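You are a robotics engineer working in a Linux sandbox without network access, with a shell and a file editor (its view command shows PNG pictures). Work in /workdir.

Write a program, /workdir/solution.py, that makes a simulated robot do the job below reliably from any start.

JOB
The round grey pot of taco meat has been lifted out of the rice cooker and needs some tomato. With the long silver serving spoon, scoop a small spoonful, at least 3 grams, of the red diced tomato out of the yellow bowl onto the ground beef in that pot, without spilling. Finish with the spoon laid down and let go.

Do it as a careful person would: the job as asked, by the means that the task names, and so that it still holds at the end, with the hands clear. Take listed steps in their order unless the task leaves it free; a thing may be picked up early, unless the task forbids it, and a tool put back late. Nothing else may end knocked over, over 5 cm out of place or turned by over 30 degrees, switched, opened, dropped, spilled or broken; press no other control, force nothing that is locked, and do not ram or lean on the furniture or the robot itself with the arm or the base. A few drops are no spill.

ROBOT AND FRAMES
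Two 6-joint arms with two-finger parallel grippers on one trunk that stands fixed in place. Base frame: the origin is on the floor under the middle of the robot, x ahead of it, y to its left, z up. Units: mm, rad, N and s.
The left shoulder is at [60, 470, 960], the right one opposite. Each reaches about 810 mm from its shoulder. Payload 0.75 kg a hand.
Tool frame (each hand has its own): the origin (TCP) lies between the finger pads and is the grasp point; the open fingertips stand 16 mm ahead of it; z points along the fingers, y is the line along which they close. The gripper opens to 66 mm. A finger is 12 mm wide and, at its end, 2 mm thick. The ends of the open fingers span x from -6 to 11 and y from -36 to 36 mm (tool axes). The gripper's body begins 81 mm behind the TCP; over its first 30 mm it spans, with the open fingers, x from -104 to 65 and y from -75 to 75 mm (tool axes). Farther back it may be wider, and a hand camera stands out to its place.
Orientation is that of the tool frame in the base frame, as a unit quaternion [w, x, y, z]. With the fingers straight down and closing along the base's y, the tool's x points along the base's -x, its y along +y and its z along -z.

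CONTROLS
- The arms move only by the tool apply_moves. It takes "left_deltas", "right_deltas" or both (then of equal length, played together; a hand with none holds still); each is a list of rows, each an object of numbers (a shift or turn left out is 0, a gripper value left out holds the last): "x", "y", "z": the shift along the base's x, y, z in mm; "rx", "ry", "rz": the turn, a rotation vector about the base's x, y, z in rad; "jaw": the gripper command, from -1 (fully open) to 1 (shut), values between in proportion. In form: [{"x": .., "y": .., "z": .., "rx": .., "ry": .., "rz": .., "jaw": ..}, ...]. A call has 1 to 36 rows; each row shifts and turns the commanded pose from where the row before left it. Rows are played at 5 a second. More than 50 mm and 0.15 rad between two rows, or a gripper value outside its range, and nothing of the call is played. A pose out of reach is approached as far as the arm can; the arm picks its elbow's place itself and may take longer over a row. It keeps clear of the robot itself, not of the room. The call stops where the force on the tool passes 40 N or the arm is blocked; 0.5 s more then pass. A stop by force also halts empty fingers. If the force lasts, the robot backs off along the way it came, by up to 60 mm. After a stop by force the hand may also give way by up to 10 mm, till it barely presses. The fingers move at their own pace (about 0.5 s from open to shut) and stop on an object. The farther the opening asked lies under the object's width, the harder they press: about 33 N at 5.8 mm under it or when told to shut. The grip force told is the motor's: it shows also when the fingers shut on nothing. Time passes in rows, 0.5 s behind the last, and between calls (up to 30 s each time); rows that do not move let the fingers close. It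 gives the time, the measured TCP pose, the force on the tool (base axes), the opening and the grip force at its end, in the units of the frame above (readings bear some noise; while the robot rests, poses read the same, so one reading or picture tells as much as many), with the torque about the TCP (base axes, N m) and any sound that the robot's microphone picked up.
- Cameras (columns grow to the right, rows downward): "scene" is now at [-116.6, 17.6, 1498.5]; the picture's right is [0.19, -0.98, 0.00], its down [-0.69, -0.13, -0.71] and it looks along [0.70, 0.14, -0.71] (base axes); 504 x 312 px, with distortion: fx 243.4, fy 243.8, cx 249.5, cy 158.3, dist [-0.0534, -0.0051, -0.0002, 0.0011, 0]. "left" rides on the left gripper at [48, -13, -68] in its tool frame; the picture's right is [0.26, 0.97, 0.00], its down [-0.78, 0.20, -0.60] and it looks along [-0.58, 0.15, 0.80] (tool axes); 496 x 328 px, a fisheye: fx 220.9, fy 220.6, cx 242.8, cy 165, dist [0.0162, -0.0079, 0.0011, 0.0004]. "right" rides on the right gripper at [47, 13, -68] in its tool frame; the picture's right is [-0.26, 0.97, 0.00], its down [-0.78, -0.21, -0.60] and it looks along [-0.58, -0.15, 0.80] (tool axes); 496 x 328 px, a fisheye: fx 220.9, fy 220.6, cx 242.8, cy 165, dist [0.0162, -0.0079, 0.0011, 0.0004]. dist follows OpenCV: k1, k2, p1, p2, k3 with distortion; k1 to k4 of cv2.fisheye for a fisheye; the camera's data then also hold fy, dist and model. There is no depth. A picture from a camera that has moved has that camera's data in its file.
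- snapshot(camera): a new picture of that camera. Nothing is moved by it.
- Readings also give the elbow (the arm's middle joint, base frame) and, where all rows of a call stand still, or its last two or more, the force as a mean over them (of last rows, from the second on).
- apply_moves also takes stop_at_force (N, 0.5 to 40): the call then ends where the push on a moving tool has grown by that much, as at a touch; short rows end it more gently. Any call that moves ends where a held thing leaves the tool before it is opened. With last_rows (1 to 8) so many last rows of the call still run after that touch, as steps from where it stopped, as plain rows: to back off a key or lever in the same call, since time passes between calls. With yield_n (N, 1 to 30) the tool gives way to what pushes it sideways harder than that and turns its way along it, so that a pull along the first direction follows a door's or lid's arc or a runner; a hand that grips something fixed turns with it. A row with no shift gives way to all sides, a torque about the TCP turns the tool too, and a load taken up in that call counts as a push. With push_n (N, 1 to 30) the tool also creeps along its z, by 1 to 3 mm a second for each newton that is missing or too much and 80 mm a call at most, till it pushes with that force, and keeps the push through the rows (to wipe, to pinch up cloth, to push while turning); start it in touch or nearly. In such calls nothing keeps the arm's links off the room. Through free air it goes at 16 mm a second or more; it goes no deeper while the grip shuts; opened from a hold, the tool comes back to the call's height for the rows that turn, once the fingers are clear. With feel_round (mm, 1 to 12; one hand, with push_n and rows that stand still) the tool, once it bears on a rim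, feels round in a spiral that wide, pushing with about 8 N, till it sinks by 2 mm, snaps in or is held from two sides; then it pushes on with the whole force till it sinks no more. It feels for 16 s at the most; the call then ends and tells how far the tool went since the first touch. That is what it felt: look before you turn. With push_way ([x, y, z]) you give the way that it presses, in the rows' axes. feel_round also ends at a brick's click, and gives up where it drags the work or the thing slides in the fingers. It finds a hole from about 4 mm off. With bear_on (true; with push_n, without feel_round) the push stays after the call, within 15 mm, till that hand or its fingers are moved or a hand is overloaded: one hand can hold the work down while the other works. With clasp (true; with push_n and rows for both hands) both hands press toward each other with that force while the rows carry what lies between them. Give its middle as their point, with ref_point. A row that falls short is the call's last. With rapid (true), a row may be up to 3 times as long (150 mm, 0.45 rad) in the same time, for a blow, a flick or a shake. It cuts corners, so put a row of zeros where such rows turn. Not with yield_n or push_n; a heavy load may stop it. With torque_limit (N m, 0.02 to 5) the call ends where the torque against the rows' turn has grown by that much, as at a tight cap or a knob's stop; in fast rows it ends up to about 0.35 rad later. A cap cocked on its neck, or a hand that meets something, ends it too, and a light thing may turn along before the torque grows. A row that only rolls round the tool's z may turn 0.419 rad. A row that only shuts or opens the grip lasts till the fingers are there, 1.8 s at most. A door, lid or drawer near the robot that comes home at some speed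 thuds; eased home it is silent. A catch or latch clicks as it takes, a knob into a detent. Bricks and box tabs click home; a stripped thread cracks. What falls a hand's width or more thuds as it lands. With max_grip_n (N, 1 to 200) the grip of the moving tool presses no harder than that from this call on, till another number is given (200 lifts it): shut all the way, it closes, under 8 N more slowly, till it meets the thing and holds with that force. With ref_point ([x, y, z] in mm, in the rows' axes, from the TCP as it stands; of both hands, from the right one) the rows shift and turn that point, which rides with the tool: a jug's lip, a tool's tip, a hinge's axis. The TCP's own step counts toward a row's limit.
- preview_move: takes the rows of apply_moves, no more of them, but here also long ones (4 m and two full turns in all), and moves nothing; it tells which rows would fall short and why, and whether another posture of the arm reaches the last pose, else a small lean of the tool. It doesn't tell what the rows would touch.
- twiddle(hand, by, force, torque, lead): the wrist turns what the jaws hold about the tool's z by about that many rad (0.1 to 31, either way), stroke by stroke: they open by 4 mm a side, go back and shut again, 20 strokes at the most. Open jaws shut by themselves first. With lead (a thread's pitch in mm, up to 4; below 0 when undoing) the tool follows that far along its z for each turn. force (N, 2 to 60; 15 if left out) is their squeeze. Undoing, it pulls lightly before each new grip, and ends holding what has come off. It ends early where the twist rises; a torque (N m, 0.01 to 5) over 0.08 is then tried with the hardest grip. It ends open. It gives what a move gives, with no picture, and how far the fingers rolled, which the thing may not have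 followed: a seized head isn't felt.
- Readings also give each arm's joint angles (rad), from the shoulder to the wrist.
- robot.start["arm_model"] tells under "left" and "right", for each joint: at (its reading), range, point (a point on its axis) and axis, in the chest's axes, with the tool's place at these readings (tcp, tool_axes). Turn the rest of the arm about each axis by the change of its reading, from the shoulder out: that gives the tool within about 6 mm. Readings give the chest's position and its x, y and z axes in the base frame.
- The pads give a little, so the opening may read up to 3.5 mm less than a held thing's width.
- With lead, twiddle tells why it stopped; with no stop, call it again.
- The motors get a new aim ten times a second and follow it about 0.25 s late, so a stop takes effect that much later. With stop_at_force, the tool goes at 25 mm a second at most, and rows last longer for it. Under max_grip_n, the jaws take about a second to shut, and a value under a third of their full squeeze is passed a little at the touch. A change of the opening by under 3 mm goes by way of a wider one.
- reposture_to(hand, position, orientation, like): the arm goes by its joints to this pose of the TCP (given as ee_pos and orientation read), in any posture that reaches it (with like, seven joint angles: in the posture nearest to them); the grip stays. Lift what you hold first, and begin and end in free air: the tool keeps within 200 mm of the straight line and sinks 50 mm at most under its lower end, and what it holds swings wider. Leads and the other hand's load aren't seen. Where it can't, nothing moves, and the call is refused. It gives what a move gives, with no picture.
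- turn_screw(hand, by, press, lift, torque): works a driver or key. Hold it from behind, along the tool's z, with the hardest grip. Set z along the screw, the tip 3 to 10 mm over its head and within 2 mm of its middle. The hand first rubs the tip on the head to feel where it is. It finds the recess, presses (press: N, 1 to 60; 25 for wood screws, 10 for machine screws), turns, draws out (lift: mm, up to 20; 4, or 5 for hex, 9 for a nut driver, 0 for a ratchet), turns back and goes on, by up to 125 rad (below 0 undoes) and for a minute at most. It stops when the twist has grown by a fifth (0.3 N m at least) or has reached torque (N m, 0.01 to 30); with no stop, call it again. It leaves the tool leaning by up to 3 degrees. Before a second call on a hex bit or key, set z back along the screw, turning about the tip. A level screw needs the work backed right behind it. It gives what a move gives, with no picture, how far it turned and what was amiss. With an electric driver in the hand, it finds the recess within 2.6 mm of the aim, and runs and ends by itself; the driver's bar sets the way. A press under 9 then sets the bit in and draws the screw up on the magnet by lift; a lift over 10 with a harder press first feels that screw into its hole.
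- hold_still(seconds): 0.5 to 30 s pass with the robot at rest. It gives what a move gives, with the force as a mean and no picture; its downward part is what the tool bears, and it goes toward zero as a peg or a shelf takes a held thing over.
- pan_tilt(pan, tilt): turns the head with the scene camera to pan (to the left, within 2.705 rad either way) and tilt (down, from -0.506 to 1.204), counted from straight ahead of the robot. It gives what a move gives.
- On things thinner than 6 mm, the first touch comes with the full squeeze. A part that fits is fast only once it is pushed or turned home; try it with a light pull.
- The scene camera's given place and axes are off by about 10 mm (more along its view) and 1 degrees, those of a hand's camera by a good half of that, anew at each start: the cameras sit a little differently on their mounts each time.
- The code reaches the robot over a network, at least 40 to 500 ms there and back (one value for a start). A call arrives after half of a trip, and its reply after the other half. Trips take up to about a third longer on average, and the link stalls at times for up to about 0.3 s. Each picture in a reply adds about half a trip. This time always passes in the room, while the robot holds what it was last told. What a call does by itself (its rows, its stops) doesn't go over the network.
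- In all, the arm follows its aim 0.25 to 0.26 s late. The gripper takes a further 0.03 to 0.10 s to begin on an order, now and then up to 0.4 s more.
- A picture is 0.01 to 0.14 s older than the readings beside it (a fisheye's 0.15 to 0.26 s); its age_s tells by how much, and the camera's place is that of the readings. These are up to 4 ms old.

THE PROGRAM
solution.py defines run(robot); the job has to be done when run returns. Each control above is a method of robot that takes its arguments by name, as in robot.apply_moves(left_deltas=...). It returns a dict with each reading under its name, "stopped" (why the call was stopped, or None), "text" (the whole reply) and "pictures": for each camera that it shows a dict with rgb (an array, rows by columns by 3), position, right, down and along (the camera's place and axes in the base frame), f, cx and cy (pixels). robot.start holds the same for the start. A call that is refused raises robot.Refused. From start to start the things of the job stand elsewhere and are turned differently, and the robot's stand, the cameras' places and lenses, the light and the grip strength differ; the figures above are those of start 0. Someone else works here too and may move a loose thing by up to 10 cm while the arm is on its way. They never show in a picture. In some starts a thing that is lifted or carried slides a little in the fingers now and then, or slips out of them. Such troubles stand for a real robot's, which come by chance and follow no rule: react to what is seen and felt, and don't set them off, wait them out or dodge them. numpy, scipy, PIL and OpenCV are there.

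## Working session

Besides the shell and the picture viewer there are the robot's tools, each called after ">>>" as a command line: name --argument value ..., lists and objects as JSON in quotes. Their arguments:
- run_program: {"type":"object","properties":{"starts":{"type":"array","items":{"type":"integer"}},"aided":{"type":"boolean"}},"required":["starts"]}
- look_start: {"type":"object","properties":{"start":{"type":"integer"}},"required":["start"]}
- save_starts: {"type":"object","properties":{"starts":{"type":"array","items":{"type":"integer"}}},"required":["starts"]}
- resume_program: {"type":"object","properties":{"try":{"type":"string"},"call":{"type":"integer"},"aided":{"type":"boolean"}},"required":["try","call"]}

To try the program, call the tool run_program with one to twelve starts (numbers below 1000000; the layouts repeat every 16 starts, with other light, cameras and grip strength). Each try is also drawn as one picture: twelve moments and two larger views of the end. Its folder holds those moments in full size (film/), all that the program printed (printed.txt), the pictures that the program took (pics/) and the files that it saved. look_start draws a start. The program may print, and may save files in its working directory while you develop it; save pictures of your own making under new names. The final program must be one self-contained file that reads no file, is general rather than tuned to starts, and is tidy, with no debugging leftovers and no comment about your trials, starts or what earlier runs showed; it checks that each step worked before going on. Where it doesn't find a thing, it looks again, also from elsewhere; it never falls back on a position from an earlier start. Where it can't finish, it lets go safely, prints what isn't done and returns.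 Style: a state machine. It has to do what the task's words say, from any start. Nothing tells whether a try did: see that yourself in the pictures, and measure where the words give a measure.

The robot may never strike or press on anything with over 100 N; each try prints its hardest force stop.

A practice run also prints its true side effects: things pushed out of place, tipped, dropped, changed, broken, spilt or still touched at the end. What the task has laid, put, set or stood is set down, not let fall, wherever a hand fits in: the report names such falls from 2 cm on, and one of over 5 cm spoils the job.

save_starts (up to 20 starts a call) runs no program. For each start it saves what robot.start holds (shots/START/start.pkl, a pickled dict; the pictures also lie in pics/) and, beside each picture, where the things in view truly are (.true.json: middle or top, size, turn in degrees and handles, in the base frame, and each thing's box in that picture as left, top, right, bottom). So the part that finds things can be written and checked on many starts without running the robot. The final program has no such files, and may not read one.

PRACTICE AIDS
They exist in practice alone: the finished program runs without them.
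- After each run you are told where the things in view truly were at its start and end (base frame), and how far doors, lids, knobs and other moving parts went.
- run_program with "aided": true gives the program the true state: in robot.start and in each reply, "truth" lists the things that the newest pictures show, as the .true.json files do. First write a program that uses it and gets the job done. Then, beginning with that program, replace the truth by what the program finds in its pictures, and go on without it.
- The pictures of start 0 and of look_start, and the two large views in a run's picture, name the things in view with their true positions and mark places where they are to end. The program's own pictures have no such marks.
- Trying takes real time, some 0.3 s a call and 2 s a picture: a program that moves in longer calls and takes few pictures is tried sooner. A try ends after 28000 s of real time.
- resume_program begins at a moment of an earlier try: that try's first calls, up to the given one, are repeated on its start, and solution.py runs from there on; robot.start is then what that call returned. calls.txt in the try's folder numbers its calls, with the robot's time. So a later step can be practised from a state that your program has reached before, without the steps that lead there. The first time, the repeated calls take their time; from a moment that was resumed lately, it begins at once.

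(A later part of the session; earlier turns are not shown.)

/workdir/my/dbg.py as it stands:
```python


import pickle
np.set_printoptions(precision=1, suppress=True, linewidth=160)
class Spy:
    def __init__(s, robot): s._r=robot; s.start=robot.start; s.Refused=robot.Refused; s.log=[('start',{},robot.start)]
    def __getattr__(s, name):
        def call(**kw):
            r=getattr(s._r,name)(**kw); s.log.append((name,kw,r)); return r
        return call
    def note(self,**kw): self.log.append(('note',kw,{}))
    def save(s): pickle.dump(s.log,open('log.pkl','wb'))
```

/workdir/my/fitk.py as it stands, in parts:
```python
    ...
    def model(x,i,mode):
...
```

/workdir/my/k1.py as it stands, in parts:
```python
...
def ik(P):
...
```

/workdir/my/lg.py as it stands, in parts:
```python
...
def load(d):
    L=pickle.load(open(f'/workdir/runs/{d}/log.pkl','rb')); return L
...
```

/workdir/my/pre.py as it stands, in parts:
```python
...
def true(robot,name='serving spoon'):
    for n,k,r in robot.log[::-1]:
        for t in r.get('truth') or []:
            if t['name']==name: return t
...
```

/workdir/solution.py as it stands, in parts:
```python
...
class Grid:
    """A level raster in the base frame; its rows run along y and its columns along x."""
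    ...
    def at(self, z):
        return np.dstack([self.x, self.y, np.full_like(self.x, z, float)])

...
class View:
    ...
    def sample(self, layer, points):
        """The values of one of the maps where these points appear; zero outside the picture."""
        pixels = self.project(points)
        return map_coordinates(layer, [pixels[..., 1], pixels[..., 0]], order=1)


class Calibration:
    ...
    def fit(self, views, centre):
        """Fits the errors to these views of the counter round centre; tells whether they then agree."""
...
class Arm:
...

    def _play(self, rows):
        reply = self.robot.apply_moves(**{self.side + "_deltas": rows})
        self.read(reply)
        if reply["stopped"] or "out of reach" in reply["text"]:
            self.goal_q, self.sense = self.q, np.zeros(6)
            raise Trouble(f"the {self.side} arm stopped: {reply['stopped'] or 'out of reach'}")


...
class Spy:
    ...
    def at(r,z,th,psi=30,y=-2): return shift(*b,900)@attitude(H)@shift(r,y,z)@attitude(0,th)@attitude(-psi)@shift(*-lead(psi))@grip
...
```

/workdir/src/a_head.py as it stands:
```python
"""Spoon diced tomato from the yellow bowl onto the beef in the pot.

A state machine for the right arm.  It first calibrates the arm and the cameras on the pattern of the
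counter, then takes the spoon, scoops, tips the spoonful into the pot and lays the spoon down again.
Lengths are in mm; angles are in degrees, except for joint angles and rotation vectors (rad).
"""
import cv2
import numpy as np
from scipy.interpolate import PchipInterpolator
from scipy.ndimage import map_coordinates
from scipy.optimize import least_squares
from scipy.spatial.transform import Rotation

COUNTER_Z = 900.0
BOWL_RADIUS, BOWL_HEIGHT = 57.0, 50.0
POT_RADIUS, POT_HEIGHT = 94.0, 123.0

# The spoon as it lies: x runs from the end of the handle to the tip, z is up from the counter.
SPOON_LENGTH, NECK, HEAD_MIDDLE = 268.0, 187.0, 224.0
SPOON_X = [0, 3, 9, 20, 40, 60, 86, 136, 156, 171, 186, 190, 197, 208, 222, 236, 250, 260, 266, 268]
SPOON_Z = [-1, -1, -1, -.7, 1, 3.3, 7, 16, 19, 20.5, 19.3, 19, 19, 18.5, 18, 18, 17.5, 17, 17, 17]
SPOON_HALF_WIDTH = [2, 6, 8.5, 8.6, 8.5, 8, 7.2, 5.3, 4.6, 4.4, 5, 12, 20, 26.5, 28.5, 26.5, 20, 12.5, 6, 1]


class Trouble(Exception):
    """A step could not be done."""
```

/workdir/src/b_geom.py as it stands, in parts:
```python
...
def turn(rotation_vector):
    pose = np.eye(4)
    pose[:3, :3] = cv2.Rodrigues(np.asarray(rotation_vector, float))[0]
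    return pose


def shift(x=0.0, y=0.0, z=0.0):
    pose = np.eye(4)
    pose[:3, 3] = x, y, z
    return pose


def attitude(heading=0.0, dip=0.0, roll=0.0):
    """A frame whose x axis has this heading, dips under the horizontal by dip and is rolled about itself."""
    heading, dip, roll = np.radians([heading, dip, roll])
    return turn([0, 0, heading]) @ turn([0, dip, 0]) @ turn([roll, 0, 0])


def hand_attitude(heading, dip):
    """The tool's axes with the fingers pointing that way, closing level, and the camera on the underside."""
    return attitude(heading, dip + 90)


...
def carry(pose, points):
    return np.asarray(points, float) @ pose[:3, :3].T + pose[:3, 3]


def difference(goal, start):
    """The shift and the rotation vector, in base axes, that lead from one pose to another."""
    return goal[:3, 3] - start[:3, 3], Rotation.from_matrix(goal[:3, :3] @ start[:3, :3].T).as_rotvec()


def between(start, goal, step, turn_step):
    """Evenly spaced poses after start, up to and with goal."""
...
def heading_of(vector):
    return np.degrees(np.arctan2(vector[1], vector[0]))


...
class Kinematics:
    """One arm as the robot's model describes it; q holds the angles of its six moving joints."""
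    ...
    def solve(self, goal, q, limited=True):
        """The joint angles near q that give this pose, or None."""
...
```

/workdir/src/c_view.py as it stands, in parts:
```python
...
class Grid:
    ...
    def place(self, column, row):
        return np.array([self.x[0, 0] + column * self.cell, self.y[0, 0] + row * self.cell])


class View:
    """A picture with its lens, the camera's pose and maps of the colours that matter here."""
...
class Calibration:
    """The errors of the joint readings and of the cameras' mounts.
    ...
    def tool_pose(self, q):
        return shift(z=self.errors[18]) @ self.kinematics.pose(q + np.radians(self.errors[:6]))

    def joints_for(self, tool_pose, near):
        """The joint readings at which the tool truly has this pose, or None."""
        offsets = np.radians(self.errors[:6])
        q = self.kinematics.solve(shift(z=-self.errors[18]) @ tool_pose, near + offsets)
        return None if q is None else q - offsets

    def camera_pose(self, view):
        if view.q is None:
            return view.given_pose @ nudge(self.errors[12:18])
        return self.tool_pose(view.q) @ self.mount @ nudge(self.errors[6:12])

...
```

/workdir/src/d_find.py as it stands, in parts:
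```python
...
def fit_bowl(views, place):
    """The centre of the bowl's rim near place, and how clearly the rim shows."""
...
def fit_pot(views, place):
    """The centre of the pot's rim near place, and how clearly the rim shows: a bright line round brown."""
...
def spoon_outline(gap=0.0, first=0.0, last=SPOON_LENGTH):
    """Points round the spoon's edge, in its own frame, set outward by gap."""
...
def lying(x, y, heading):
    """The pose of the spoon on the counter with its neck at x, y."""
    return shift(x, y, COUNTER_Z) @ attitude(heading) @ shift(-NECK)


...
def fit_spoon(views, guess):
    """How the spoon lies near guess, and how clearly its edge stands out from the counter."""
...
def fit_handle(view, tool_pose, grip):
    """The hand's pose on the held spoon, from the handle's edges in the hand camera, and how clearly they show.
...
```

```bash
cd /workdir && cat my/off.py my/k1.py my/k2.py; ls runs/017_start1 runs/017_start1/*/ | head -60; cat shots/0/pics/000_scene.true.json | head -80
```

```text
import sys,glob,pickle,time,json,os
sys.path.insert(0,'/workdir/my')
from tools import sheet
for f in sorted(glob.glob('/workdir/src/*.py')): exec(compile(open(f).read(),f,'exec'))
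np.set_printoptions(precision=1,suppress=True,linewidth=200)
def rpose(st,h='right'):
    w,x,y,z=st[h+'_orientation']; return shift(*st[h+'_ee_pos'])@turn(Rotation.from_quat([x,y,z,w]).as_rotvec())
def load_old(d,s):
    S=pickle.load(open(f'/workdir/shots/{s}/start.pkl','rb')); L=pickle.load(open(f'/workdir/runs/{d}_start{s}/log.pkl','rb'))
    k=Kinematics(S,'right'); cal=Calibration(k,rpose(S),View(S['pictures']['right'])); V=[]
    for r in L:
        q=k.solve(rpose(r['state']),np.array(r['state']['right_joint angles'])[k.moving],False) if r['cam']=='right' else None
        v=View(r['pictures'][r['cam']],q); v.pose=cal.camera_pose(v); V.append(v)
    T={t['name']:t for t in json.load(open(f'/workdir/shots/{s}/pics/000_scene.true.json'))['things']}
    return k,cal,V,T,L
from off import *
np.set_printoptions(precision=2)
S=pickle.load(open('/workdir/shots/0/start.pkl','rb')); K=Kinematics(S,'right')
def flat(s=20,phi=35,side=1):
    return shift(s,0,np.interp(s,SPOON_X,SPOON_Z))@attitude(0,-3)@attitude(phi)@attitude(0,0,90*side)@hand_attitude(0,0)
def ik(P):
    out=[]
    for q4 in (0,1.5,-1.5):
      for q6 in (-2,0,2):
        q=K.solve(P,np.array([0.8,0.2,1.7,q4,1,q6]),False)
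        if np.abs(K.pose(q)-P).max()<0.1:
            q=(q+np.pi)%(2*np.pi)-np.pi
            if q[4]<0: q[3]+=np.pi; q[5]+=np.pi; q[4]*=-1; q=(q+np.pi)%(2*np.pi)-np.pi
            if q[2]>0.2 and abs(q[0])<2.5: return q
if __name__=='__main__':
  for x,y in [(340,-143),(340,-193),(440,-143)]:
    for phi in (20,35):
        sp=shift(x-134,y,900); g=flat(phi=phi); print(x,y,phi,'grasp',ik(sp@g),'pre',ik(sp@g@shift(z=-45)))
        G=shift(-268,0,-17)@g
        for H in (-20,0,20):
            print('   H',H,[ik(shift(x+180,y-37,900)@attitude(H)@shift(r,0,z)@attitude(0,d)@G) for r,z,d in [(-35,60,78),(8,8,42),(45,100,0)]])
from k1 import *
# outer surface of head + handle, spoon frame
P=[]
for rho in np.linspace(0,1,12):
    for t in np.linspace(0,2*np.pi,72,endpoint=False):
        a=46 if np.cos(t)>0 else 35; s=222+a*rho*np.cos(t); P.append([s,28.5*rho*np.sin(t),np.interp(s,SPOON_X,SPOON_Z)-18*(1-rho**2.3)])
for s in range(120,187,2):
    for y in (-5,5): P.append([s,y,np.interp(s,SPOON_X,SPOON_Z)-1.5])
P=np.array(P)
BR=[0,18,30,41,46,49,54,57.5,57.6,200]; BZ=[7,7,8,14,22,35,50,50.5,0,0]
def lead(psi): t=np.arctan(28.5/46*np.tan(np.radians(psi))); return np.array([222+46*np.cos(t),28.5*np.sin(t),17])
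def low(r,y,th,psi):
    Q=carry(shift(r,y,0)@attitude(0,th)@attitude(-psi)@shift(*-lead(psi)),P)
    need=np.interp(np.hypot(Q[:,0],Q[:,1]),BR,BZ)-Q[:,2]; i=need.argmax(); return need[i],P[i]
if __name__=='__main__':
  for psi in (20,30,40):
    print('psi',psi,lead(psi))
    for y in (0,10):
      print('  y',y,'   r:',*[f'{r:4d}' for r in range(-45,50,10)])
      for th in (95,85,75,65,55,45,35,25,15): print('      th',th,*[f'{low(r,y,th,psi)[0]:4.0f}' for r in range(-45,50,10)])
  grip=shift(132,0,20)@hand_attitude(0,45)
  for b in [(520,-180),(620,-180),(700,-180)]:
    az=heading_of(np.subtract(b,K.shoulder[:2]))
    for off,psi in [(90,20),(90,30),(90,40),(70,30),(110,30),(110,40)]:
        o=[]
        for r,z,th in [(-35,60,80),(0,7,55),(45,25,20),(40,80,-5)]:
            T=shift(*b,900)@attitude(az+off)@shift(r,0,z)@attitude(0,th)@attitude(-psi)@shift(*-lead(psi))@grip
            q=ik(T); o.append(f"{np.linalg.norm(carry(T,[0,0,-200])-K.shoulder):.0f} {None if q is None else q[3:]}")
        print(b,off,psi,*o,sep=' | ')
runs/017_start1:
calls.txt
film
film.png
log.pkl
pics
printed.txt
solution.py

runs/017_start1/film/:
00_0s.png
01_6s.png
02_12s.png
03_25s.png
04_38s.png
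05_43s.png
06_55s.png
07_64s.png
08_76s.png
09_89s.png
10_95s.png
11_98s.png

runs/017_start1/pics/:
000_left.json
000_left.png
000_right.json
000_right.png
000_scene.json
000_scene.png
006_right.json
006_right.png
007_scene.json
007_scene.png
011_right.json
011_right.png
014_right.json
014_right.png
018_right.json
018_right.png
021_right.json
021_right.png
025_right.json
025_right.png
028_right.json
028_right.png
029_scene.json
029_scene.png
047_right.json
047_right.png
053_right.json
053_right.png
058_right.json
058_right.png
062_right.json
062_right.png
065_right.json
065_right.png
069_right.json
069_right.png
{"time_s": 0.0, "things": [{"name": "serving spoon", "centre": [440.0, -143.0, 910.0], "size": [268.0, 57.0, 21.0], "yaw": 0.0, "tilt": 0, "foot_top_z": [898.0, 922.0], "handles": [[402.0, -143.0, 909.0]], "box": [326, 143, 343, 209]}, {"name": "tomato bowl", "centre": [620.0, -180.0, 926.0], "size": [116.0, 113.0, 51.0], "yaw": -90.0, "tilt": 0, "foot_top_z": [900.0, 951.0], "box": [330, 120, 362, 146]}, {"name": "inner pot", "centre": [596.0, 17.0, 962.0], "size": [188.0, 188.0, 124.0], "yaw": 12.0, "tilt": 0, "foot_top_z": [900.0, 1023.0], "box": [266, 97, 322, 151]}]}
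```

View /workdir/start0/pics/000_scene.png

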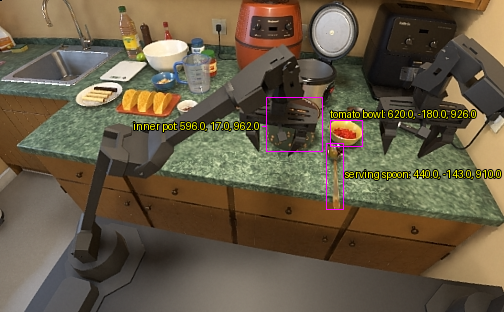

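```bash
cd /workdir && cp -r src my/src_old && cat > src/e_arm.py <<'EOF'


# ---------------------------------------------------------------------------------------- moving

class Arm:
    """Moves one hand along true poses, leading each joint by the play that its friction causes.

    Where a move is given hold, its waypoints are those of a frame in which the hand has the pose hold.
    """
    PLAY = np.array([0.003, 0.019, 0.007, 0.005, 0.005, 0.003])
    WRIST_BEND = 0.22
    FULL_OPENING = 66.0
    BODY = [(x, y, z) for x in (-104, -48, 8, 65) for y in (-75, -25, 25, 75) for z in (-81, -111)]
    BARE = np.eye(4)

    def __init__(self, robot, side):
        self.robot, self.side = robot, side
        self.kinematics = Kinematics(robot.start, side)
        self.read(robot.start)
        self.model = Calibration(self.kinematics, self.kinematics.pose(self.q), View(robot.start["pictures"][side]))
        self.goal_q, self.sense = self.q, np.zeros(6)
        self.keep_off = []  # upright cylinders: centre, radius, height

    def read(self, reply):
        w, x, y, z = reply[self.side + "_orientation"]
        pose = shift(*reply[self.side + "_ee_pos"]) @ turn(Rotation.from_quat([x, y, z, w]).as_rotvec())
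        angles = np.array(reply[self.side + "_joint angles"])[self.kinematics.moving]
        self.q = self.kinematics.solve(pose, angles, limited=False)
        self.opening = reply[self.side + "_opening"]

    @property
    def pose(self):
        return self.model.tool_pose(self.q)

    def bearing(self, place):
        return heading_of(place[:2] - self.kinematics.shoulder[:2])

    def plan(self, waypoints, step=35, turn_step=7, hold=BARE, start=None):
        """Joint angles along the waypoints, or None if the way is blocked, too far or straightens the wrist."""
        q = self.q if start is None else start
        pose, path = self.model.tool_pose(q) @ np.linalg.inv(hold), []
        least_bend = min(self.WRIST_BEND, q[4] - 0.03)
        least_room = min(5, self._room(pose @ hold) - 1)
        for waypoint in waypoints:
            for pose in between(pose, waypoint, step, turn_step):
                q = self.model.joints_for(pose @ hold, q)
                if q is None or q[4] < least_bend or self._room(pose @ hold) < least_room:
                    return None
                path.append(q)
        return path

    def follow(self, waypoints, step=35, turn_step=7, hold=BARE, touching=False):
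        """Goes along the waypoints.  While touching something, the arm is left to lag instead of pushed on."""
        last = self.goal_q if touching else self.q
        path = self.plan(waypoints, step, turn_step, hold, last)
        if path is None:
            raise Trouble(f"the {self.side} arm has no way there")
        aim, rows = self.kinematics.pose(last + self.PLAY * self.sense), []
        for q in path:
            turning = (np.abs(q - last) > 0.004) | ((q - last) * self.sense > 0)
            self.sense, last = np.where(turning, np.sign(q - last), self.sense), np.where(turning, q, last)
            for pose in between(aim, self.kinematics.pose(q + self.PLAY * self.sense), 48, 8):
                rows.append(dict(zip(("x", "y", "z", "rx", "ry", "rz"), np.ravel(difference(pose, aim)).tolist())))
                aim = pose
        self.goal_q = path[-1]
        for first in range(0, len(rows), 36):
            self._play(rows[first:first + 36])

    def settle(self, goal, tolerance, hold=BARE):
        """Creeps up to a goal close by until it is reached within the tolerance; tells whether it is."""
        for _ in range(4):
            self.follow([goal], 4, 2, hold)
            if np.linalg.norm(difference(goal, self.pose @ np.linalg.inv(hold))[0]) < tolerance:
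                return True
        return False

    def rise_to(self, z):
        """Goes straight up to this height, or as far toward it as the arm reaches."""
        for way in np.arange(z - self.pose[2, 3], 5, -20):
            if self.plan([shift(z=way) @ self.pose], 12):
                return self.follow([shift(z=way) @ self.pose], 12)

    def open_to(self, opening):
        self._play([{"jaw": 1 - 2 * opening / self.FULL_OPENING}, {}, {}])

    def look(self):
        self.read(self.robot.hold_still(seconds=0.5))
        return self.view(self.side)

    def view(self, camera):
        picture = self.robot.snapshot(camera=camera)["pictures"][camera]
        view = View(picture, self.q if camera == self.side else None)
        view.pose = self.model.camera_pose(view)
        return view

    def _play(self, rows):
        reply = self.robot.apply_moves(**{self.side + "_deltas": rows})
        self.read(reply)
        if reply["stopped"] or "out of reach" in reply["text"]:
            self.goal_q, self.sense = self.q, np.zeros(6)
            raise Trouble(f"the {self.side} arm stopped: {reply['stopped'] or 'out of reach'}")
EOF
cat > my/k3.py <<'EOF'
from k1 import *
class Rb: start=S
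R=Arm(Rb,'right')
GRIP=shift(132,0,21.5)@hand_attitude(0,45)
class Tipping:
    def __init__(self, centre, heading, skew):
        self.frame = shift(*centre, COUNTER_Z) @ attitude(heading)
        angle = np.arctan(28.5 / 46 * np.tan(np.radians(skew)))
        self.edge = attitude(-skew) @ shift(-222 - 46 * np.cos(angle), -28.5 * np.sin(angle), -17)
    def poses(self, path):
        return [self.frame @ shift(ahead, 0, height) @ attitude(0, tip) for ahead, height, tip in path]
SC=[(0,100,12),(-5, 62, 45), (-25, 45, 85), (-32, 26, 85),(-24, 8, 82), (-8, 6, 68), (8, 6, 55), (22, 6, 45), (32, 8, 36), (40, 13, 28), (45, 22, 20), (48, 35, 12),(48, 55, 8), (38, 85, 8),(38, 120, -5), (38, 180, -5)]
PO=[(15,180,-5),(10,150,10),(0,120,35),(0,112,70),(-5,112,110),(-5,150,110),(10,180,20)]
LAY=[]
for s in range(16):
    T={t['name']:t for t in json.load(open(f'/workdir/shots/{s}/pics/000_scene.true.json'))['things']}
    for c in ('left','right'): T.update({t['name']:t for t in json.load(open(f'/workdir/shots/{s}/pics/000_{c}.true.json'))['things']})
    LAY.append([np.array(T[n]['centre'][:2]) if n in T else None for n in ('serving spoon','tomato bowl','inner pot')])
def test(c,off,psi,path,near=0,pitch=0):
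    a=R.bearing(c); c=c-near*np.array([np.cos(np.radians(a)),np.sin(np.radians(a))])
    t=Tipping(c,a+off,psi); hold=t.edge@shift(132,0,21.5)@hand_attitude(0,45+pitch); P=t.poses(path); q=ik(P[0]@hold)
    if q is None: return 'none'
    ko=R.keep_off; R.keep_off=[]; Q=R.plan(P,hold=hold,start=q); R.keep_off=ko
    if Q is None: return 'none'
    Q=np.array(Q); return 'el%.2f w%.2f-%.2f r%.1f..%.1f room%.0f'%(Q[:,2].min(),Q[:,4].min(),Q[:,4].max(),Q[:,3].min(),Q[:,3].max(),min(R._room(K.pose(q)) for q in Q))
if __name__=='__main__':
    print(K.low,K.high)
    seen=set()
    for s,b,p in LAY:
        if b is None or p is None or (tuple(b),tuple(p)) in seen: print(s,b,p); continue
        seen.add((tuple(b),tuple(p))); R.keep_off=[(p,POT_RADIUS,POT_HEIGHT),(b,BOWL_RADIUS,BOWL_HEIGHT)]
        print(s,b,p,'| scoop',test(b,90,30,SC),'| pour',test(p,90,55,PO),'|',test(p,-90,-55,PO),'|',test(p,90,55,PO,20))
EOF
python - <<'EOF'
import re
s=open('/workdir/src/e_arm.py').read()
s=s.replace('''    def _play(self, rows):''','''    def _room(self, pose):
        """How far the gripper's body stays from the things to keep off."""
        body = carry(pose, self.BODY)
        return min((np.maximum(np.linalg.norm(body[:, :2] - centre, axis=1) - radius,
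                               body[:, 2] - COUNTER_Z - height).min()
                    for centre, radius, height in self.keep_off), default=np.inf)

    def _play(self, rows):''')
open('/workdir/src/e_arm.py','w').write(s)
EOF
cd my && time python k3.py
```

```text
[-2.98 -1.75  0.4  -2.98 -1.76 -2.98] [2.98 1.15 3.04 2.98 2.13 2.98]
[ 440. -143.] [ 620. -180.] [596.  17.] | scoop el0.51 w1.18-1.68 r-0.8..0.9 room41 | pour none | none | el0.49 w1.11-1.38 r-1.5..0.7 room71
[ 340. -143.] [ 520. -180.] [501.   8.] | scoop el1.22 w1.00-1.54 r-0.9..0.9 room42 | pour el1.02 w0.97-1.33 r-1.5..0.8 room62 | el1.02 w0.97-1.33 r-0.8..1.5 room31 | el1.14 w0.94-1.35 r-1.5..0.8 room71
[ 390. -143.] [ 570. -180.] [545.  43.] | scoop el0.96 w1.07-1.58 r-0.8..0.9 room46 | pour el0.46 w1.11-1.40 r-1.5..0.7 room62 | el0.46 w1.11-1.40 r-0.7..1.5 room31 | el0.73 w1.05-1.32 r-1.5..0.7 room71
[ 340. -143.] [ 520. -180.] [506.   5.] | scoop el1.22 w1.00-1.54 r-0.9..0.9 room41 | pour el1.01 w0.98-1.33 r-1.5..0.8 room62 | el1.01 w0.98-1.33 r-0.8..1.5 room31 | el1.13 w0.94-1.34 r-1.5..0.8 room71
[ 440. -193.] [ 620. -230.] [612.  31.] | scoop el0.78 w1.12-1.62 r-0.8..0.9 room69 | pour none | none | none
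[ 440. -143.] [ 620. -180.] [612.  15.] | scoop el0.51 w1.18-1.68 r-0.8..0.9 room44 | pour none | none | none
[ 390. -193.] [ 570. -230.] [550. -30.] | scoop el1.11 w1.03-1.56 r-0.8..0.9 room41 | pour el0.96 w0.99-1.33 r-1.5..0.8 room62 | el0.96 w0.99-1.33 r-0.8..1.5 room31 | el1.09 w0.95-1.34 r-1.5..0.8 room71
[ 340. -143.] [ 520. -180.] [506.   5.]
[ 340. -143.] [ 520. -180.] [507.  12.] | scoop el1.22 w1.00-1.54 r-0.9..0.9 room46 | pour el0.97 w0.99-1.33 r-1.5..0.8 room62 | el0.97 w0.99-1.33 r-0.8..1.5 room31 | el1.10 w0.95-1.34 r-1.5..0.8 room71
[ 440. -143.] [ 620. -180.] [604.  61.] | scoop el0.51 w1.18-1.68 r-0.8..0.9 room61 | pour none | none | none
[ 390. -143.] [ 570. -180.] [564.  47.] | scoop el0.96 w1.07-1.58 r-0.8..0.9 room50 | pour none | none | el0.53 w1.10-1.37 r-1.5..0.7 room71
[ 440. -193.] [ 620. -230.] [602.   6.] | scoop el0.78 w1.12-1.62 r-0.8..0.9 room54 | pour none | none | el0.54 w1.10-1.36 r-1.5..0.7 room71
[ 440. -143.] [ 620. -180.] [598.  48.] | scoop el0.51 w1.18-1.68 r-0.8..0.9 room47 | pour none | none | none
[ 340. -143.] [ 520. -180.] [510.  31.] | scoop el1.22 w1.00-1.54 r-0.9..0.9 room46 | pour el0.85 w1.02-1.32 r-1.5..0.7 room62 | el0.85 w1.02-1.32 r-0.7..1.5 room31 | el1.00 w0.98-1.33 r-1.5..0.8 room71
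[ 440. -143.] [ 620. -180.] [596.  29.] | scoop el0.51 w1.18-1.68 r-0.8..0.9 room46 | pour none | none | none
[ 390. -193.] [ 570. -230.] [561. -33.] | scoop el1.11 w1.03-1.56 r-0.8..0.9 room42 | pour el0.92 w1.00-1.33 r-1.5..0.8 room62 | el0.92 w1.00-1.33 r-0.8..1.5 room31 | el1.05 w0.96-1.34 r-1.5..0.8 room71
real	0m2.870s
user	0m2.915s
sys	0m0.068s
```

```bash
cd /workdir/my && cat > k4.py <<'EOF'
from k3 import *
PO=[(15,172,-5),(10,150,10),(0,124,35),(0,114,70),(-5,112,110),(-5,150,110),(10,170,20)]
sh=K.shoulder[:2]; print(K.shoulder)
print([round(np.linalg.norm(p-sh)) for s,b,p in LAY],[round(np.linalg.norm(b-sh)) for s,b,p in LAY])
def maxd(off,psi,path,az=42):
    u=np.array([np.cos(np.radians(az)),np.sin(np.radians(az))]); best=0
    for d in range(600,860,10):
        if test(sh+u*d,off,psi,path)=='none': break
        best=d
    return best
R.keep_off=[]
offs=(60,70,80,90,100,110,120)
print(offs)
for psi in (55,60,65,70,75,80,90): print(psi,[maxd(o,psi,PO) for o in offs])
for psi in (30,40,50,60): print(psi,[maxd(o,psi,SC,27) for o in offs])
EOF
python k4.py
```

```text
[  60.  -470.   959.9]
[724, 650, 706, 652, 745, 735, 659, 652, 657, 760, 722, 721, 747, 673, 732, 665] [631, 544, 587, 544, 609, 631, 564, 544, 544, 631, 587, 609, 631, 544, 631, 564]
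(60, 70, 80, 90, 100, 110, 120)
55 [0, 640, 690, 710, 680, 640, 0]
60 [600, 660, 700, 730, 710, 660, 610]
65 [620, 670, 720, 740, 720, 680, 630]
70 [630, 690, 730, 750, 740, 700, 0]
75 [640, 700, 740, 760, 750, 710, 0]
80 [650, 710, 750, 770, 760, 730, 0]
90 [660, 710, 750, 770, 760, 740, 0]
30 [0, 620, 640, 630, 0, 0, 0]
40 [620, 660, 690, 680, 630, 0, 0]
50 [650, 690, 730, 710, 670, 630, 0]
60 [680, 720, 760, 750, 710, 670, 0]
```

```bash
cd /workdir && python - <<'EOF'
s=open('/workdir/src/e_arm.py').read()
s=s.replace('''        """How far the gripper's body stays from the things to keep off."""
        body = carry(pose, self.BODY)
''','''        """How far the gripper stays from the things to keep off."""
        body = carry(pose, self.BODY + [(0, side * (self.opening / 2 + 3), 16) for side in (-1, 1)])
''')
s=s.replace('''    def look(self):
        self.read(self.robot.hold_still(seconds=0.5))
        return self.view(self.side)
''','''    def rest(self):
        self.read(self.robot.hold_still(seconds=0.5))

    def look(self):
        self.rest()
        return self.view(self.side)
''')
open('/workdir/src/e_arm.py','w').write(s)
s=open('/workdir/src/d_find.py').read()
s+='''

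def tomato_area(view, centre, radius):
    """How many square mm of tomato show on a level disc round this point."""
    grid = Grid(centre, radius, 1.0)
    disc = np.hypot(grid.x - centre[0], grid.y - centre[1]) <= radius
    return view.sample(view.tomato, grid.at(centre[2])[disc]).sum()
'''
open('/workdir/src/d_find.py','w').write(s)
s=open('/workdir/src/a_head.py').read()
s=s.replace('import cv2\n','from collections import Counter\n\nimport cv2\n').replace('POT_RADIUS, POT_HEIGHT = 94.0, 123.0','POT_RADIUS, POT_HEIGHT, BEEF_HEIGHT = 94.0, 123.0, 91.0')
open('/workdir/src/a_head.py','w').write(s)
EOF
cat > src/f_job.py <<'EOF'


# ---------------------------------------------------------------------------------------- the job

TRAVEL_Z = 1150.0
HEAD_AIMS = [(-0.15, 0.75), (-0.45, 0.8), (0.15, 0.65), (-0.2, 1.0)]
LOOKOUTS = [(480, -300), (480, -120), (360, -120)]

GRIP = shift(132, 0, 21.5) @ hand_attitude(0, 45)  # the hand's pose on the spoon
WIDE_OPENING = 30.0
SPOONFUL_AREA, SERVED_AREA = 600.0, 700.0  # the least tomato that has to show on the spoon and on the beef

# Ways of the spoon's leading edge: how far past the vessel's middle, how high over the counter, how far tipped.
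HOVER = [(20, 150, 5)]
DIP = [(0, 90, 15), (-5, 62, 45), (-25, 45, 85)]
ENTRY = [(-32, 26, 85)]
STROKE = [(-24, 8, 82), (-8, 6, 68), (8, 6, 55), (22, 6, 45), (32, 8, 36), (40, 13, 28), (45, 22, 20), (48, 35, 12)]
RAISE = [(48, 55, 8), (38, 90, 8)]
LEVEL = [(38, 125, -5)]
TIP_BACK = [(25, 70, 10), (5, 45, 45), (-10, 38, 90), (-10, 60, 90), (0, 90, 15)]
OVER_POT = [(15, 175, -5)]
POUR = [(10, 150, 10), (0, 124, 35), (0, 114, 70), (-5, 112, 110), (-5, 140, 110)]
LEAVE_POT = [(5, 170, 40), (15, 175, 5)]


class Tipping:
    """Tips the spoon over a point of its edge, sideways to the arm, where the wrist has room to turn.

    skew is the angle between the spoon's length and the way it is tipped: to the left if above 0.
    """

    def __init__(self, centre, bearing, skew, short=0.0):
        side = np.sign(skew)
        self.frame = shift(*centre, COUNTER_Z) @ attitude(bearing) @ shift(2 - short) @ attitude(87 * side)
        angle = np.arctan(28.5 / 46 * np.tan(np.radians(skew)))
        self.edge = attitude(-skew) @ shift(-222 - 46 * np.cos(angle), -28.5 * np.sin(angle), -17)

    def poses(self, way):
        return [self.frame @ shift(ahead, 0, height) @ attitude(0, tipped) for ahead, height, tipped in way]


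def viewpoint(place, heading, back, z, dip):
    """A pose of the hand that stands back from a place and points toward it."""
    return shift(*place[:2], z) @ attitude(heading) @ shift(-back) @ hand_attitude(0, dip)


def finger_dip(grip):
    return np.degrees(np.arctan2(-grip[2, 2], grip[0, 2]))


class Job:
    """Each state does one step, checks it and gives the next state."""
    MOST_VISITS = 8

    def __init__(self, robot):
        self.robot = robot
        self.arm, self.idle_arm = Arm(robot, "right"), Arm(robot, "left")
        self.head_aim = None
        self.sightings = {}
        self.spoon = self.home = self.bowl = self.bowl_bias = self.pot = None
        self.first_grip = self.grip = self.tipping = None
        self.loaded = self.poured = self.served = False
        self.visits = Counter()

    def run(self):
        state = self.clear_view
        while state:
            self.visits[state] += 1
            if self.visits[state] > self.MOST_VISITS:
                state = self.give_up
            try:
                state = state()
            except (Trouble, self.robot.Refused) as trouble:
                print(f"{state.__name__}: {trouble}")
                state = self.recover

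    # ------------------------------------------------------------------ states

    def clear_view(self):
        self.park(self.idle_arm)
        self.park(self.arm)
        return self.find

    def find(self):
        self.sightings = {spot: self.search(spot) for spot in (spot_pot, spot_bowl, spot_spoon)}
        self.pot, self.bowl, self.spoon = (place for _, place in self.sightings.values())
        self.mind_vessels()
        return self.survey

    def survey(self):
        """Looks at spoon and bowl from several sides, which calibrates the arm and fixes where they are."""
        arm = self.arm
        middle, heading = carry(lying(*self.spoon), [SPOON_LENGTH / 2, 0, 0]), self.spoon[2]
        bearing = arm.bearing(self.bowl)
        wide = [arm.look()] + self.look_from(viewpoint(middle, 75, 90, 1075, 72))
        of_both = self.look_from(viewpoint(self.bowl, bearing + 20, 100, 1100, 70),
                                 viewpoint(self.bowl, bearing - 10, 110, 1075, 75),
                                 viewpoint(middle, heading - 25, 100, 1075, 70),
                                 viewpoint(middle, heading, 30, 1070, 100))
        close = self.look_from(viewpoint(middle, heading, 35, 990, 98))
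        first = list(dict.fromkeys(view for view, _ in self.sightings.values()))
        if not of_both or not arm.model.fit(first + wide + of_both + close, middle):
            raise Trouble("the pictures of the counter don't agree")

        pot_view, bowl_view, spoon_view = (view for view, _ in self.sightings.values())
        pot, bowl, spoon = places = [spot(view) for spot, (view, _) in self.sightings.items()]
        if any(place is None for place in places):
            raise Trouble("a thing was lost from view")
        self.pot = fit_pot([pot_view], pot)[0]
        self.bowl, bowl_clarity = fit_bowl(of_both, bowl)
        self.bowl_bias = self.bowl - fit_bowl([bowl_view], bowl)[0]
        self.spoon, spoon_clarity = fit_spoon(of_both + close, spoon)
        self.mind_vessels()
        note(survey=(bowl_clarity, spoon_clarity, *self.bowl_bias), errors=arm.model.errors, b=self.bowl, p=self.pot, s=self.spoon)
        if spoon_clarity < 0.3 or bowl_clarity < 0.1 or np.linalg.norm(self.bowl_bias) > 10:
            raise Trouble("spoon or bowl is not where it was first seen")
        return self.grasp

    def grasp(self):
        """Pinches the handle by its edges, near the spoon's balance point."""
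        arm, goal = self.arm, lying(*self.spoon) @ GRIP
        arm.open_to(WIDE_OPENING)
        arm.follow([shift(z=45) @ goal])
        self.confirm_spoon()
        arm.follow([shift(z=16) @ goal], 10, 3)
        arm.settle(shift(z=12) @ goal, 2.5)
        self.confirm_spoon()
        arm.follow([shift(z=5) @ goal], 4)
        arm.settle(goal, 2.0)
        grip = np.linalg.inv(lying(*self.spoon)) @ arm.pose
        along, aside, above = grip[:3, 3] - GRIP[:3, 3]
        note(grasp=(along, aside, above))
        if abs(along) > 5 or abs(aside) > 4 or abs(above) > 2.5:
            return self.grasp
        self.first_grip = self.grip = shift(y=-aside) @ grip
        if self.home is None:
            self.home = self.spoon
        arm.open_to(0)
        self.check_opening()
        return self.lift

    def lift(self):
        """Draws the spoon up and away from the bowl's rim."""
        away = carry(lying(*self.spoon), [SPOON_LENGTH, 0, 0])[:2] - self.bowl
        away *= 10 / np.linalg.norm(away)
        start = self.arm.pose
        self.arm.follow([shift(*away, 10) @ start, shift(*away, 90) @ start], 8)
        self.check_opening()
        return self.approach_bowl

    def approach_bowl(self):
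        if not self.measure_grip():
            return self.lay_down
        self.tipping = self.choose_tipping(self.bowl, [(skew, 0) for skew in (30, 40, 50, 60)],
                                           HOVER + DIP + ENTRY + STROKE + RAISE + LEVEL)
        self.move_spoon(HOVER, 20, 5)
        self.find_pot_again()
        return self.approach_bowl if self.find_bowl_again() else self.scoop

    def scoop(self):
        """Enters steeply at one wall, sweeps along the floor and comes up level at the other."""
        if not self.measure_grip():
            return self.lay_down
        self.move_spoon(DIP, 15, 4)
        self.arm.settle(*self.tipping.poses(ENTRY), 2.5, self.tipping.edge @ self.grip)
        self.loaded = True
        self.move_spoon(STROKE, 4, 2, touching=True)
        self.move_spoon(RAISE)
        self.measure_grip()
        self.move_spoon(LEVEL)
        return self.carry_to_pot if self.load() > SPOONFUL_AREA / self.visits[self.scoop] else self.tip_back

    def tip_back(self):
        """Empties the spoon into the bowl."""
        self.tipping = self.choose_tipping(self.bowl, [(skew, 0) for skew in (40, 60)], LEVEL + TIP_BACK)
        self.move_spoon(HOVER)
        if self.find_bowl_again():
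            return self.tip_back
        self.move_spoon(TIP_BACK)
        self.loaded = False
        return self.approach_bowl

    def carry_to_pot(self):
        self.measure_grip()
        self.find_pot_again()
        self.tipping = self.choose_tipping(self.pot, [(65, 0), (75, 0), (75, 15), (80, 30), (80, 42)],
                                           OVER_POT + POUR + LEAVE_POT)
        hold = self.tipping.edge @ self.grip
        over_pot, = self.tipping.poses(OVER_POT)
        way = difference(self.arm.pose @ np.linalg.inv(hold), over_pot)[0]
        self.arm.follow([shift(*way[:2]) @ over_pot], 7, 3, hold)
        self.move_spoon(OVER_POT)
        return self.carry_to_pot if self.find_pot_again() else self.pour

    def pour(self):
        self.load()
        self.move_spoon(POUR)
        self.loaded, self.poured = False, True
        self.move_spoon(LEAVE_POT, 15, 6)
        self.loaded = self.load() > 100
        return self.pour if self.loaded else self.lay_down

    def lay_down(self):
        if self.loaded:
            return self.tip_back
        arm, place = self.arm, self.free_place()
        goal = place @ shift(*self.grip[:3, 3]) @ hand_attitude(0, np.clip(finger_dip(self.grip), 40, 55))
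        height = max(arm.pose[2, 3] - goal[2, 3], 90)
        arm.follow([shift(z=height) @ place @ self.grip, shift(z=70) @ goal], 20, 5)
        arm.follow([shift(z=16) @ goal], 10, 3)
        arm.settle(shift(z=10) @ goal, 3.0)
        arm.settle(shift(z=1) @ goal, 3.0)
        note(down=tuple(arm.pose[:3, 3] - goal[:3, 3]))
        if arm.pose[2, 3] - goal[2, 3] > 8:
            raise Trouble("the spoon did not come down to the counter")
        self.release()
        return self.inspect if self.poured else self.clear_view

    def inspect(self):
        """Looks into the pot with the hand's camera; too little tomato there calls for another spoonful."""
        self.arm.rise_to(TRAVEL_Z)
        poses = [viewpoint(self.pot, self.arm.bearing(self.pot), back, TRAVEL_Z, dip)
                 for back, dip in ((10, 45), (40, 35), (70, 25), (110, 20))]
        self.arm.follow([next((pose for pose in poses if self.arm.plan([pose])), poses[-1])])
        area = tomato_area(self.arm.look(), [*self.pot, COUNTER_Z + BEEF_HEIGHT + 5], POT_RADIUS - 10)
        note(served=(area,))
        self.served = self.poured = area > SERVED_AREA
        return self.finish if self.served else self.clear_view

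    def finish(self):
        self.park(self.arm)
        self.search(spot_spoon)
        print("Done: the tomato is on the beef and the spoon lies on the counter.")

    def recover(self):
        """Gets clear after a step went wrong and picks the step to go on with."""
        self.arm.rest()
        if not self.holding:
            self.release()
            return self.inspect if self.poured else self.clear_view
        if self.arm.pose[2, 3] < COUNTER_Z + GRIP[2, 3] + 8:
            self.release()
            return self.inspect if self.poured else self.clear_view
        self.arm.rise_to(COUNTER_Z + 190)
        if self.loaded:
            return self.tip_back
        return self.lay_down

    def give_up(self):
        for step, needed in ((self.tip_back, self.loaded), (self.lay_down, True), (self.set_down_here, True)):
            try:
                if needed and self.holding:
                    step()
            except (Trouble, self.robot.Refused) as trouble:
                print(f"{step.__name__}: {trouble}")
        print("Not done: " + ("the spoon is not seen lying on the counter." if self.served else
                              "no spoonful of tomato is seen on the beef."))

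    # ------------------------------------------------------------------ looking

    def search(self, spot):
        """Looks for a thing with the head aimed in several ways, then with the hand; gives view and place."""
        for aim in HEAD_AIMS:
            if aim != self.head_aim:
                self.robot.pan_tilt(pan=aim[0], tilt=aim[1])
                self.head_aim = aim
                self.arm.rest()
            view = self.arm.view("scene")
            if (place := spot(view)) is not None:
                return view, place
        for lookout in [] if self.holding else LOOKOUTS:
            for view in self.look_from(viewpoint(lookout, 10, 0, TRAVEL_Z + 30, 45)):
                if (place := spot(view)) is not None:
                    return view, place
        raise Trouble(f"the {spot.__name__.split('_')[1]} is not to be seen")

    def look_from(self, *poses):
        views = []
        for pose in poses:
            if self.arm.plan([pose]):
                self.arm.follow([pose])
                views.append(self.arm.look())
        return views

    def confirm_spoon(self):
        place, clarity = fit_spoon([self.arm.look()], self.spoon)
        note(confirm=(*(place - self.spoon), clarity))

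    def find_bowl_again(self):
        """Tells whether the bowl has been moved."""
        view, place = self.search(spot_bowl)
        place = fit_bowl([view], place)[0] + self.bowl_bias
        note(bowl=tuple(place - self.bowl))
        moved = np.linalg.norm(place - self.bowl) > 3
        if moved:
            self.bowl = place
            self.mind_vessels()
        return moved

    def find_pot_again(self):
        """Tells whether the pot has been moved."""
        view, place = self.search(spot_pot)
        place = fit_pot([view], place)[0]
        note(pot=tuple(place - self.pot))
        moved = np.linalg.norm(place - self.pot) > 10
        if moved:
            self.pot = place
            self.mind_vessels()
        return moved

    def load(self):
        """How much tomato shows on the spoon."""
        head = carry(self.arm.pose @ np.linalg.inv(self.grip), [HEAD_MIDDLE + 4, 0, 14])
        area = tomato_area(self.arm.view("scene"), head, 50)
        note(load=(area,), head=head)
        return area

    def measure_grip(self):
        """Looks how the spoon now sits in the fingers; tells whether that is good enough to scoop with."""
        grip, clarity = fit_handle(self.arm.look(), self.arm.pose, self.first_grip)
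        self.check_opening()
        note(grip=(finger_dip(grip), grip[2, 3], clarity, self.arm.opening))
        if clarity > 0.35:
            self.grip = grip
        return abs(finger_dip(self.grip) - finger_dip(GRIP)) < 13 and self.grip[2, 3] < GRIP[2, 3] + 6

    # ------------------------------------------------------------------ handling

    @property
    def holding(self):
        return self.grip is not None and self.arm.opening > 1.0

    def check_opening(self):
        if not 5 < self.arm.opening < 14:
            raise Trouble("the spoon is not held by the edges of its handle")

    def mind_vessels(self):
        self.arm.keep_off = [(self.bowl, BOWL_RADIUS, BOWL_HEIGHT), (self.pot, POT_RADIUS, POT_HEIGHT)]

    def park(self, arm):
        arm.rise_to(TRAVEL_Z - 50)
        arm.follow([shift(300, 400 if arm.side == "left" else -400, TRAVEL_Z) @ hand_attitude(0, 90)])

    def choose_tipping(self, centre, options, way):
        """The first of the options (skew, short) with which the arm can go this way with some reach to spare."""
        bearing = self.arm.bearing(centre)
        for side in (1, -1):
            for skew, short in options:
                trial = Tipping(centre, bearing, side * skew, short - 12)
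                if self.arm.plan(trial.poses(way), hold=trial.edge @ self.grip):
                    note(tipping=(side * skew, short))
                    return Tipping(centre, bearing, side * skew, short)
        raise Trouble("the spoon can't be brought there")

    def move_spoon(self, way, step=7, turn_step=3, touching=False):
        self.arm.follow(self.tipping.poses(way), step, turn_step, self.tipping.edge @ self.grip, touching)
        if not self.holding:
            raise Trouble("the spoon has slipped out of the fingers")

    def free_place(self):
        """A pose for the spoon close to where it lay, with room between it and the vessels."""
        def room(pose):
            outline = carry(pose, spoon_outline())[:, :2]
            return min(np.linalg.norm(outline - centre, axis=1).min() - radius
                       for centre, radius, _ in self.arm.keep_off)

        poses = [shift(y=aside) @ lying(*self.home) for aside in sorted(range(-120, 121, 6), key=abs)]
        return max(poses, key=lambda pose: min(room(pose), 12))

    def set_down_here(self):
        self.arm.lower_to_touch()
        self.release()

    def release(self):
        self.grip, self.loaded = None, False
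        self.arm.open_to(WIDE_OPENING)
        self.arm.rise_to(COUNTER_Z + 120)
EOF
cat > my/dev.py <<'EOF'


SPY=None
def note(**kw):
    SPY.note(**kw)
    k=next(iter(kw)); print(k,*['%.2f'%x if abs(x)<1 else '%.1f'%x if abs(x)<100 else '%.0f'%x for x in kw[k]],end=' | ')
def run(robot):
    global SPY
    SPY=Spy(robot)
    try: Job(SPY).run()
    finally: SPY.save()
EOF
cat > mk.sh <<'EOF'
#!/bin/sh
cd /workdir && cat src/*.py my/dbg.py my/dev.py "$@" > solution.py && python -m py_compile solution.py && python -m pyflakes solution.py 2>/dev/null; wc -l solution.py
EOF
chmod +x mk.sh && ./mk.sh; python --version
```

```text
964 solution.py
Python 3.13.15
```

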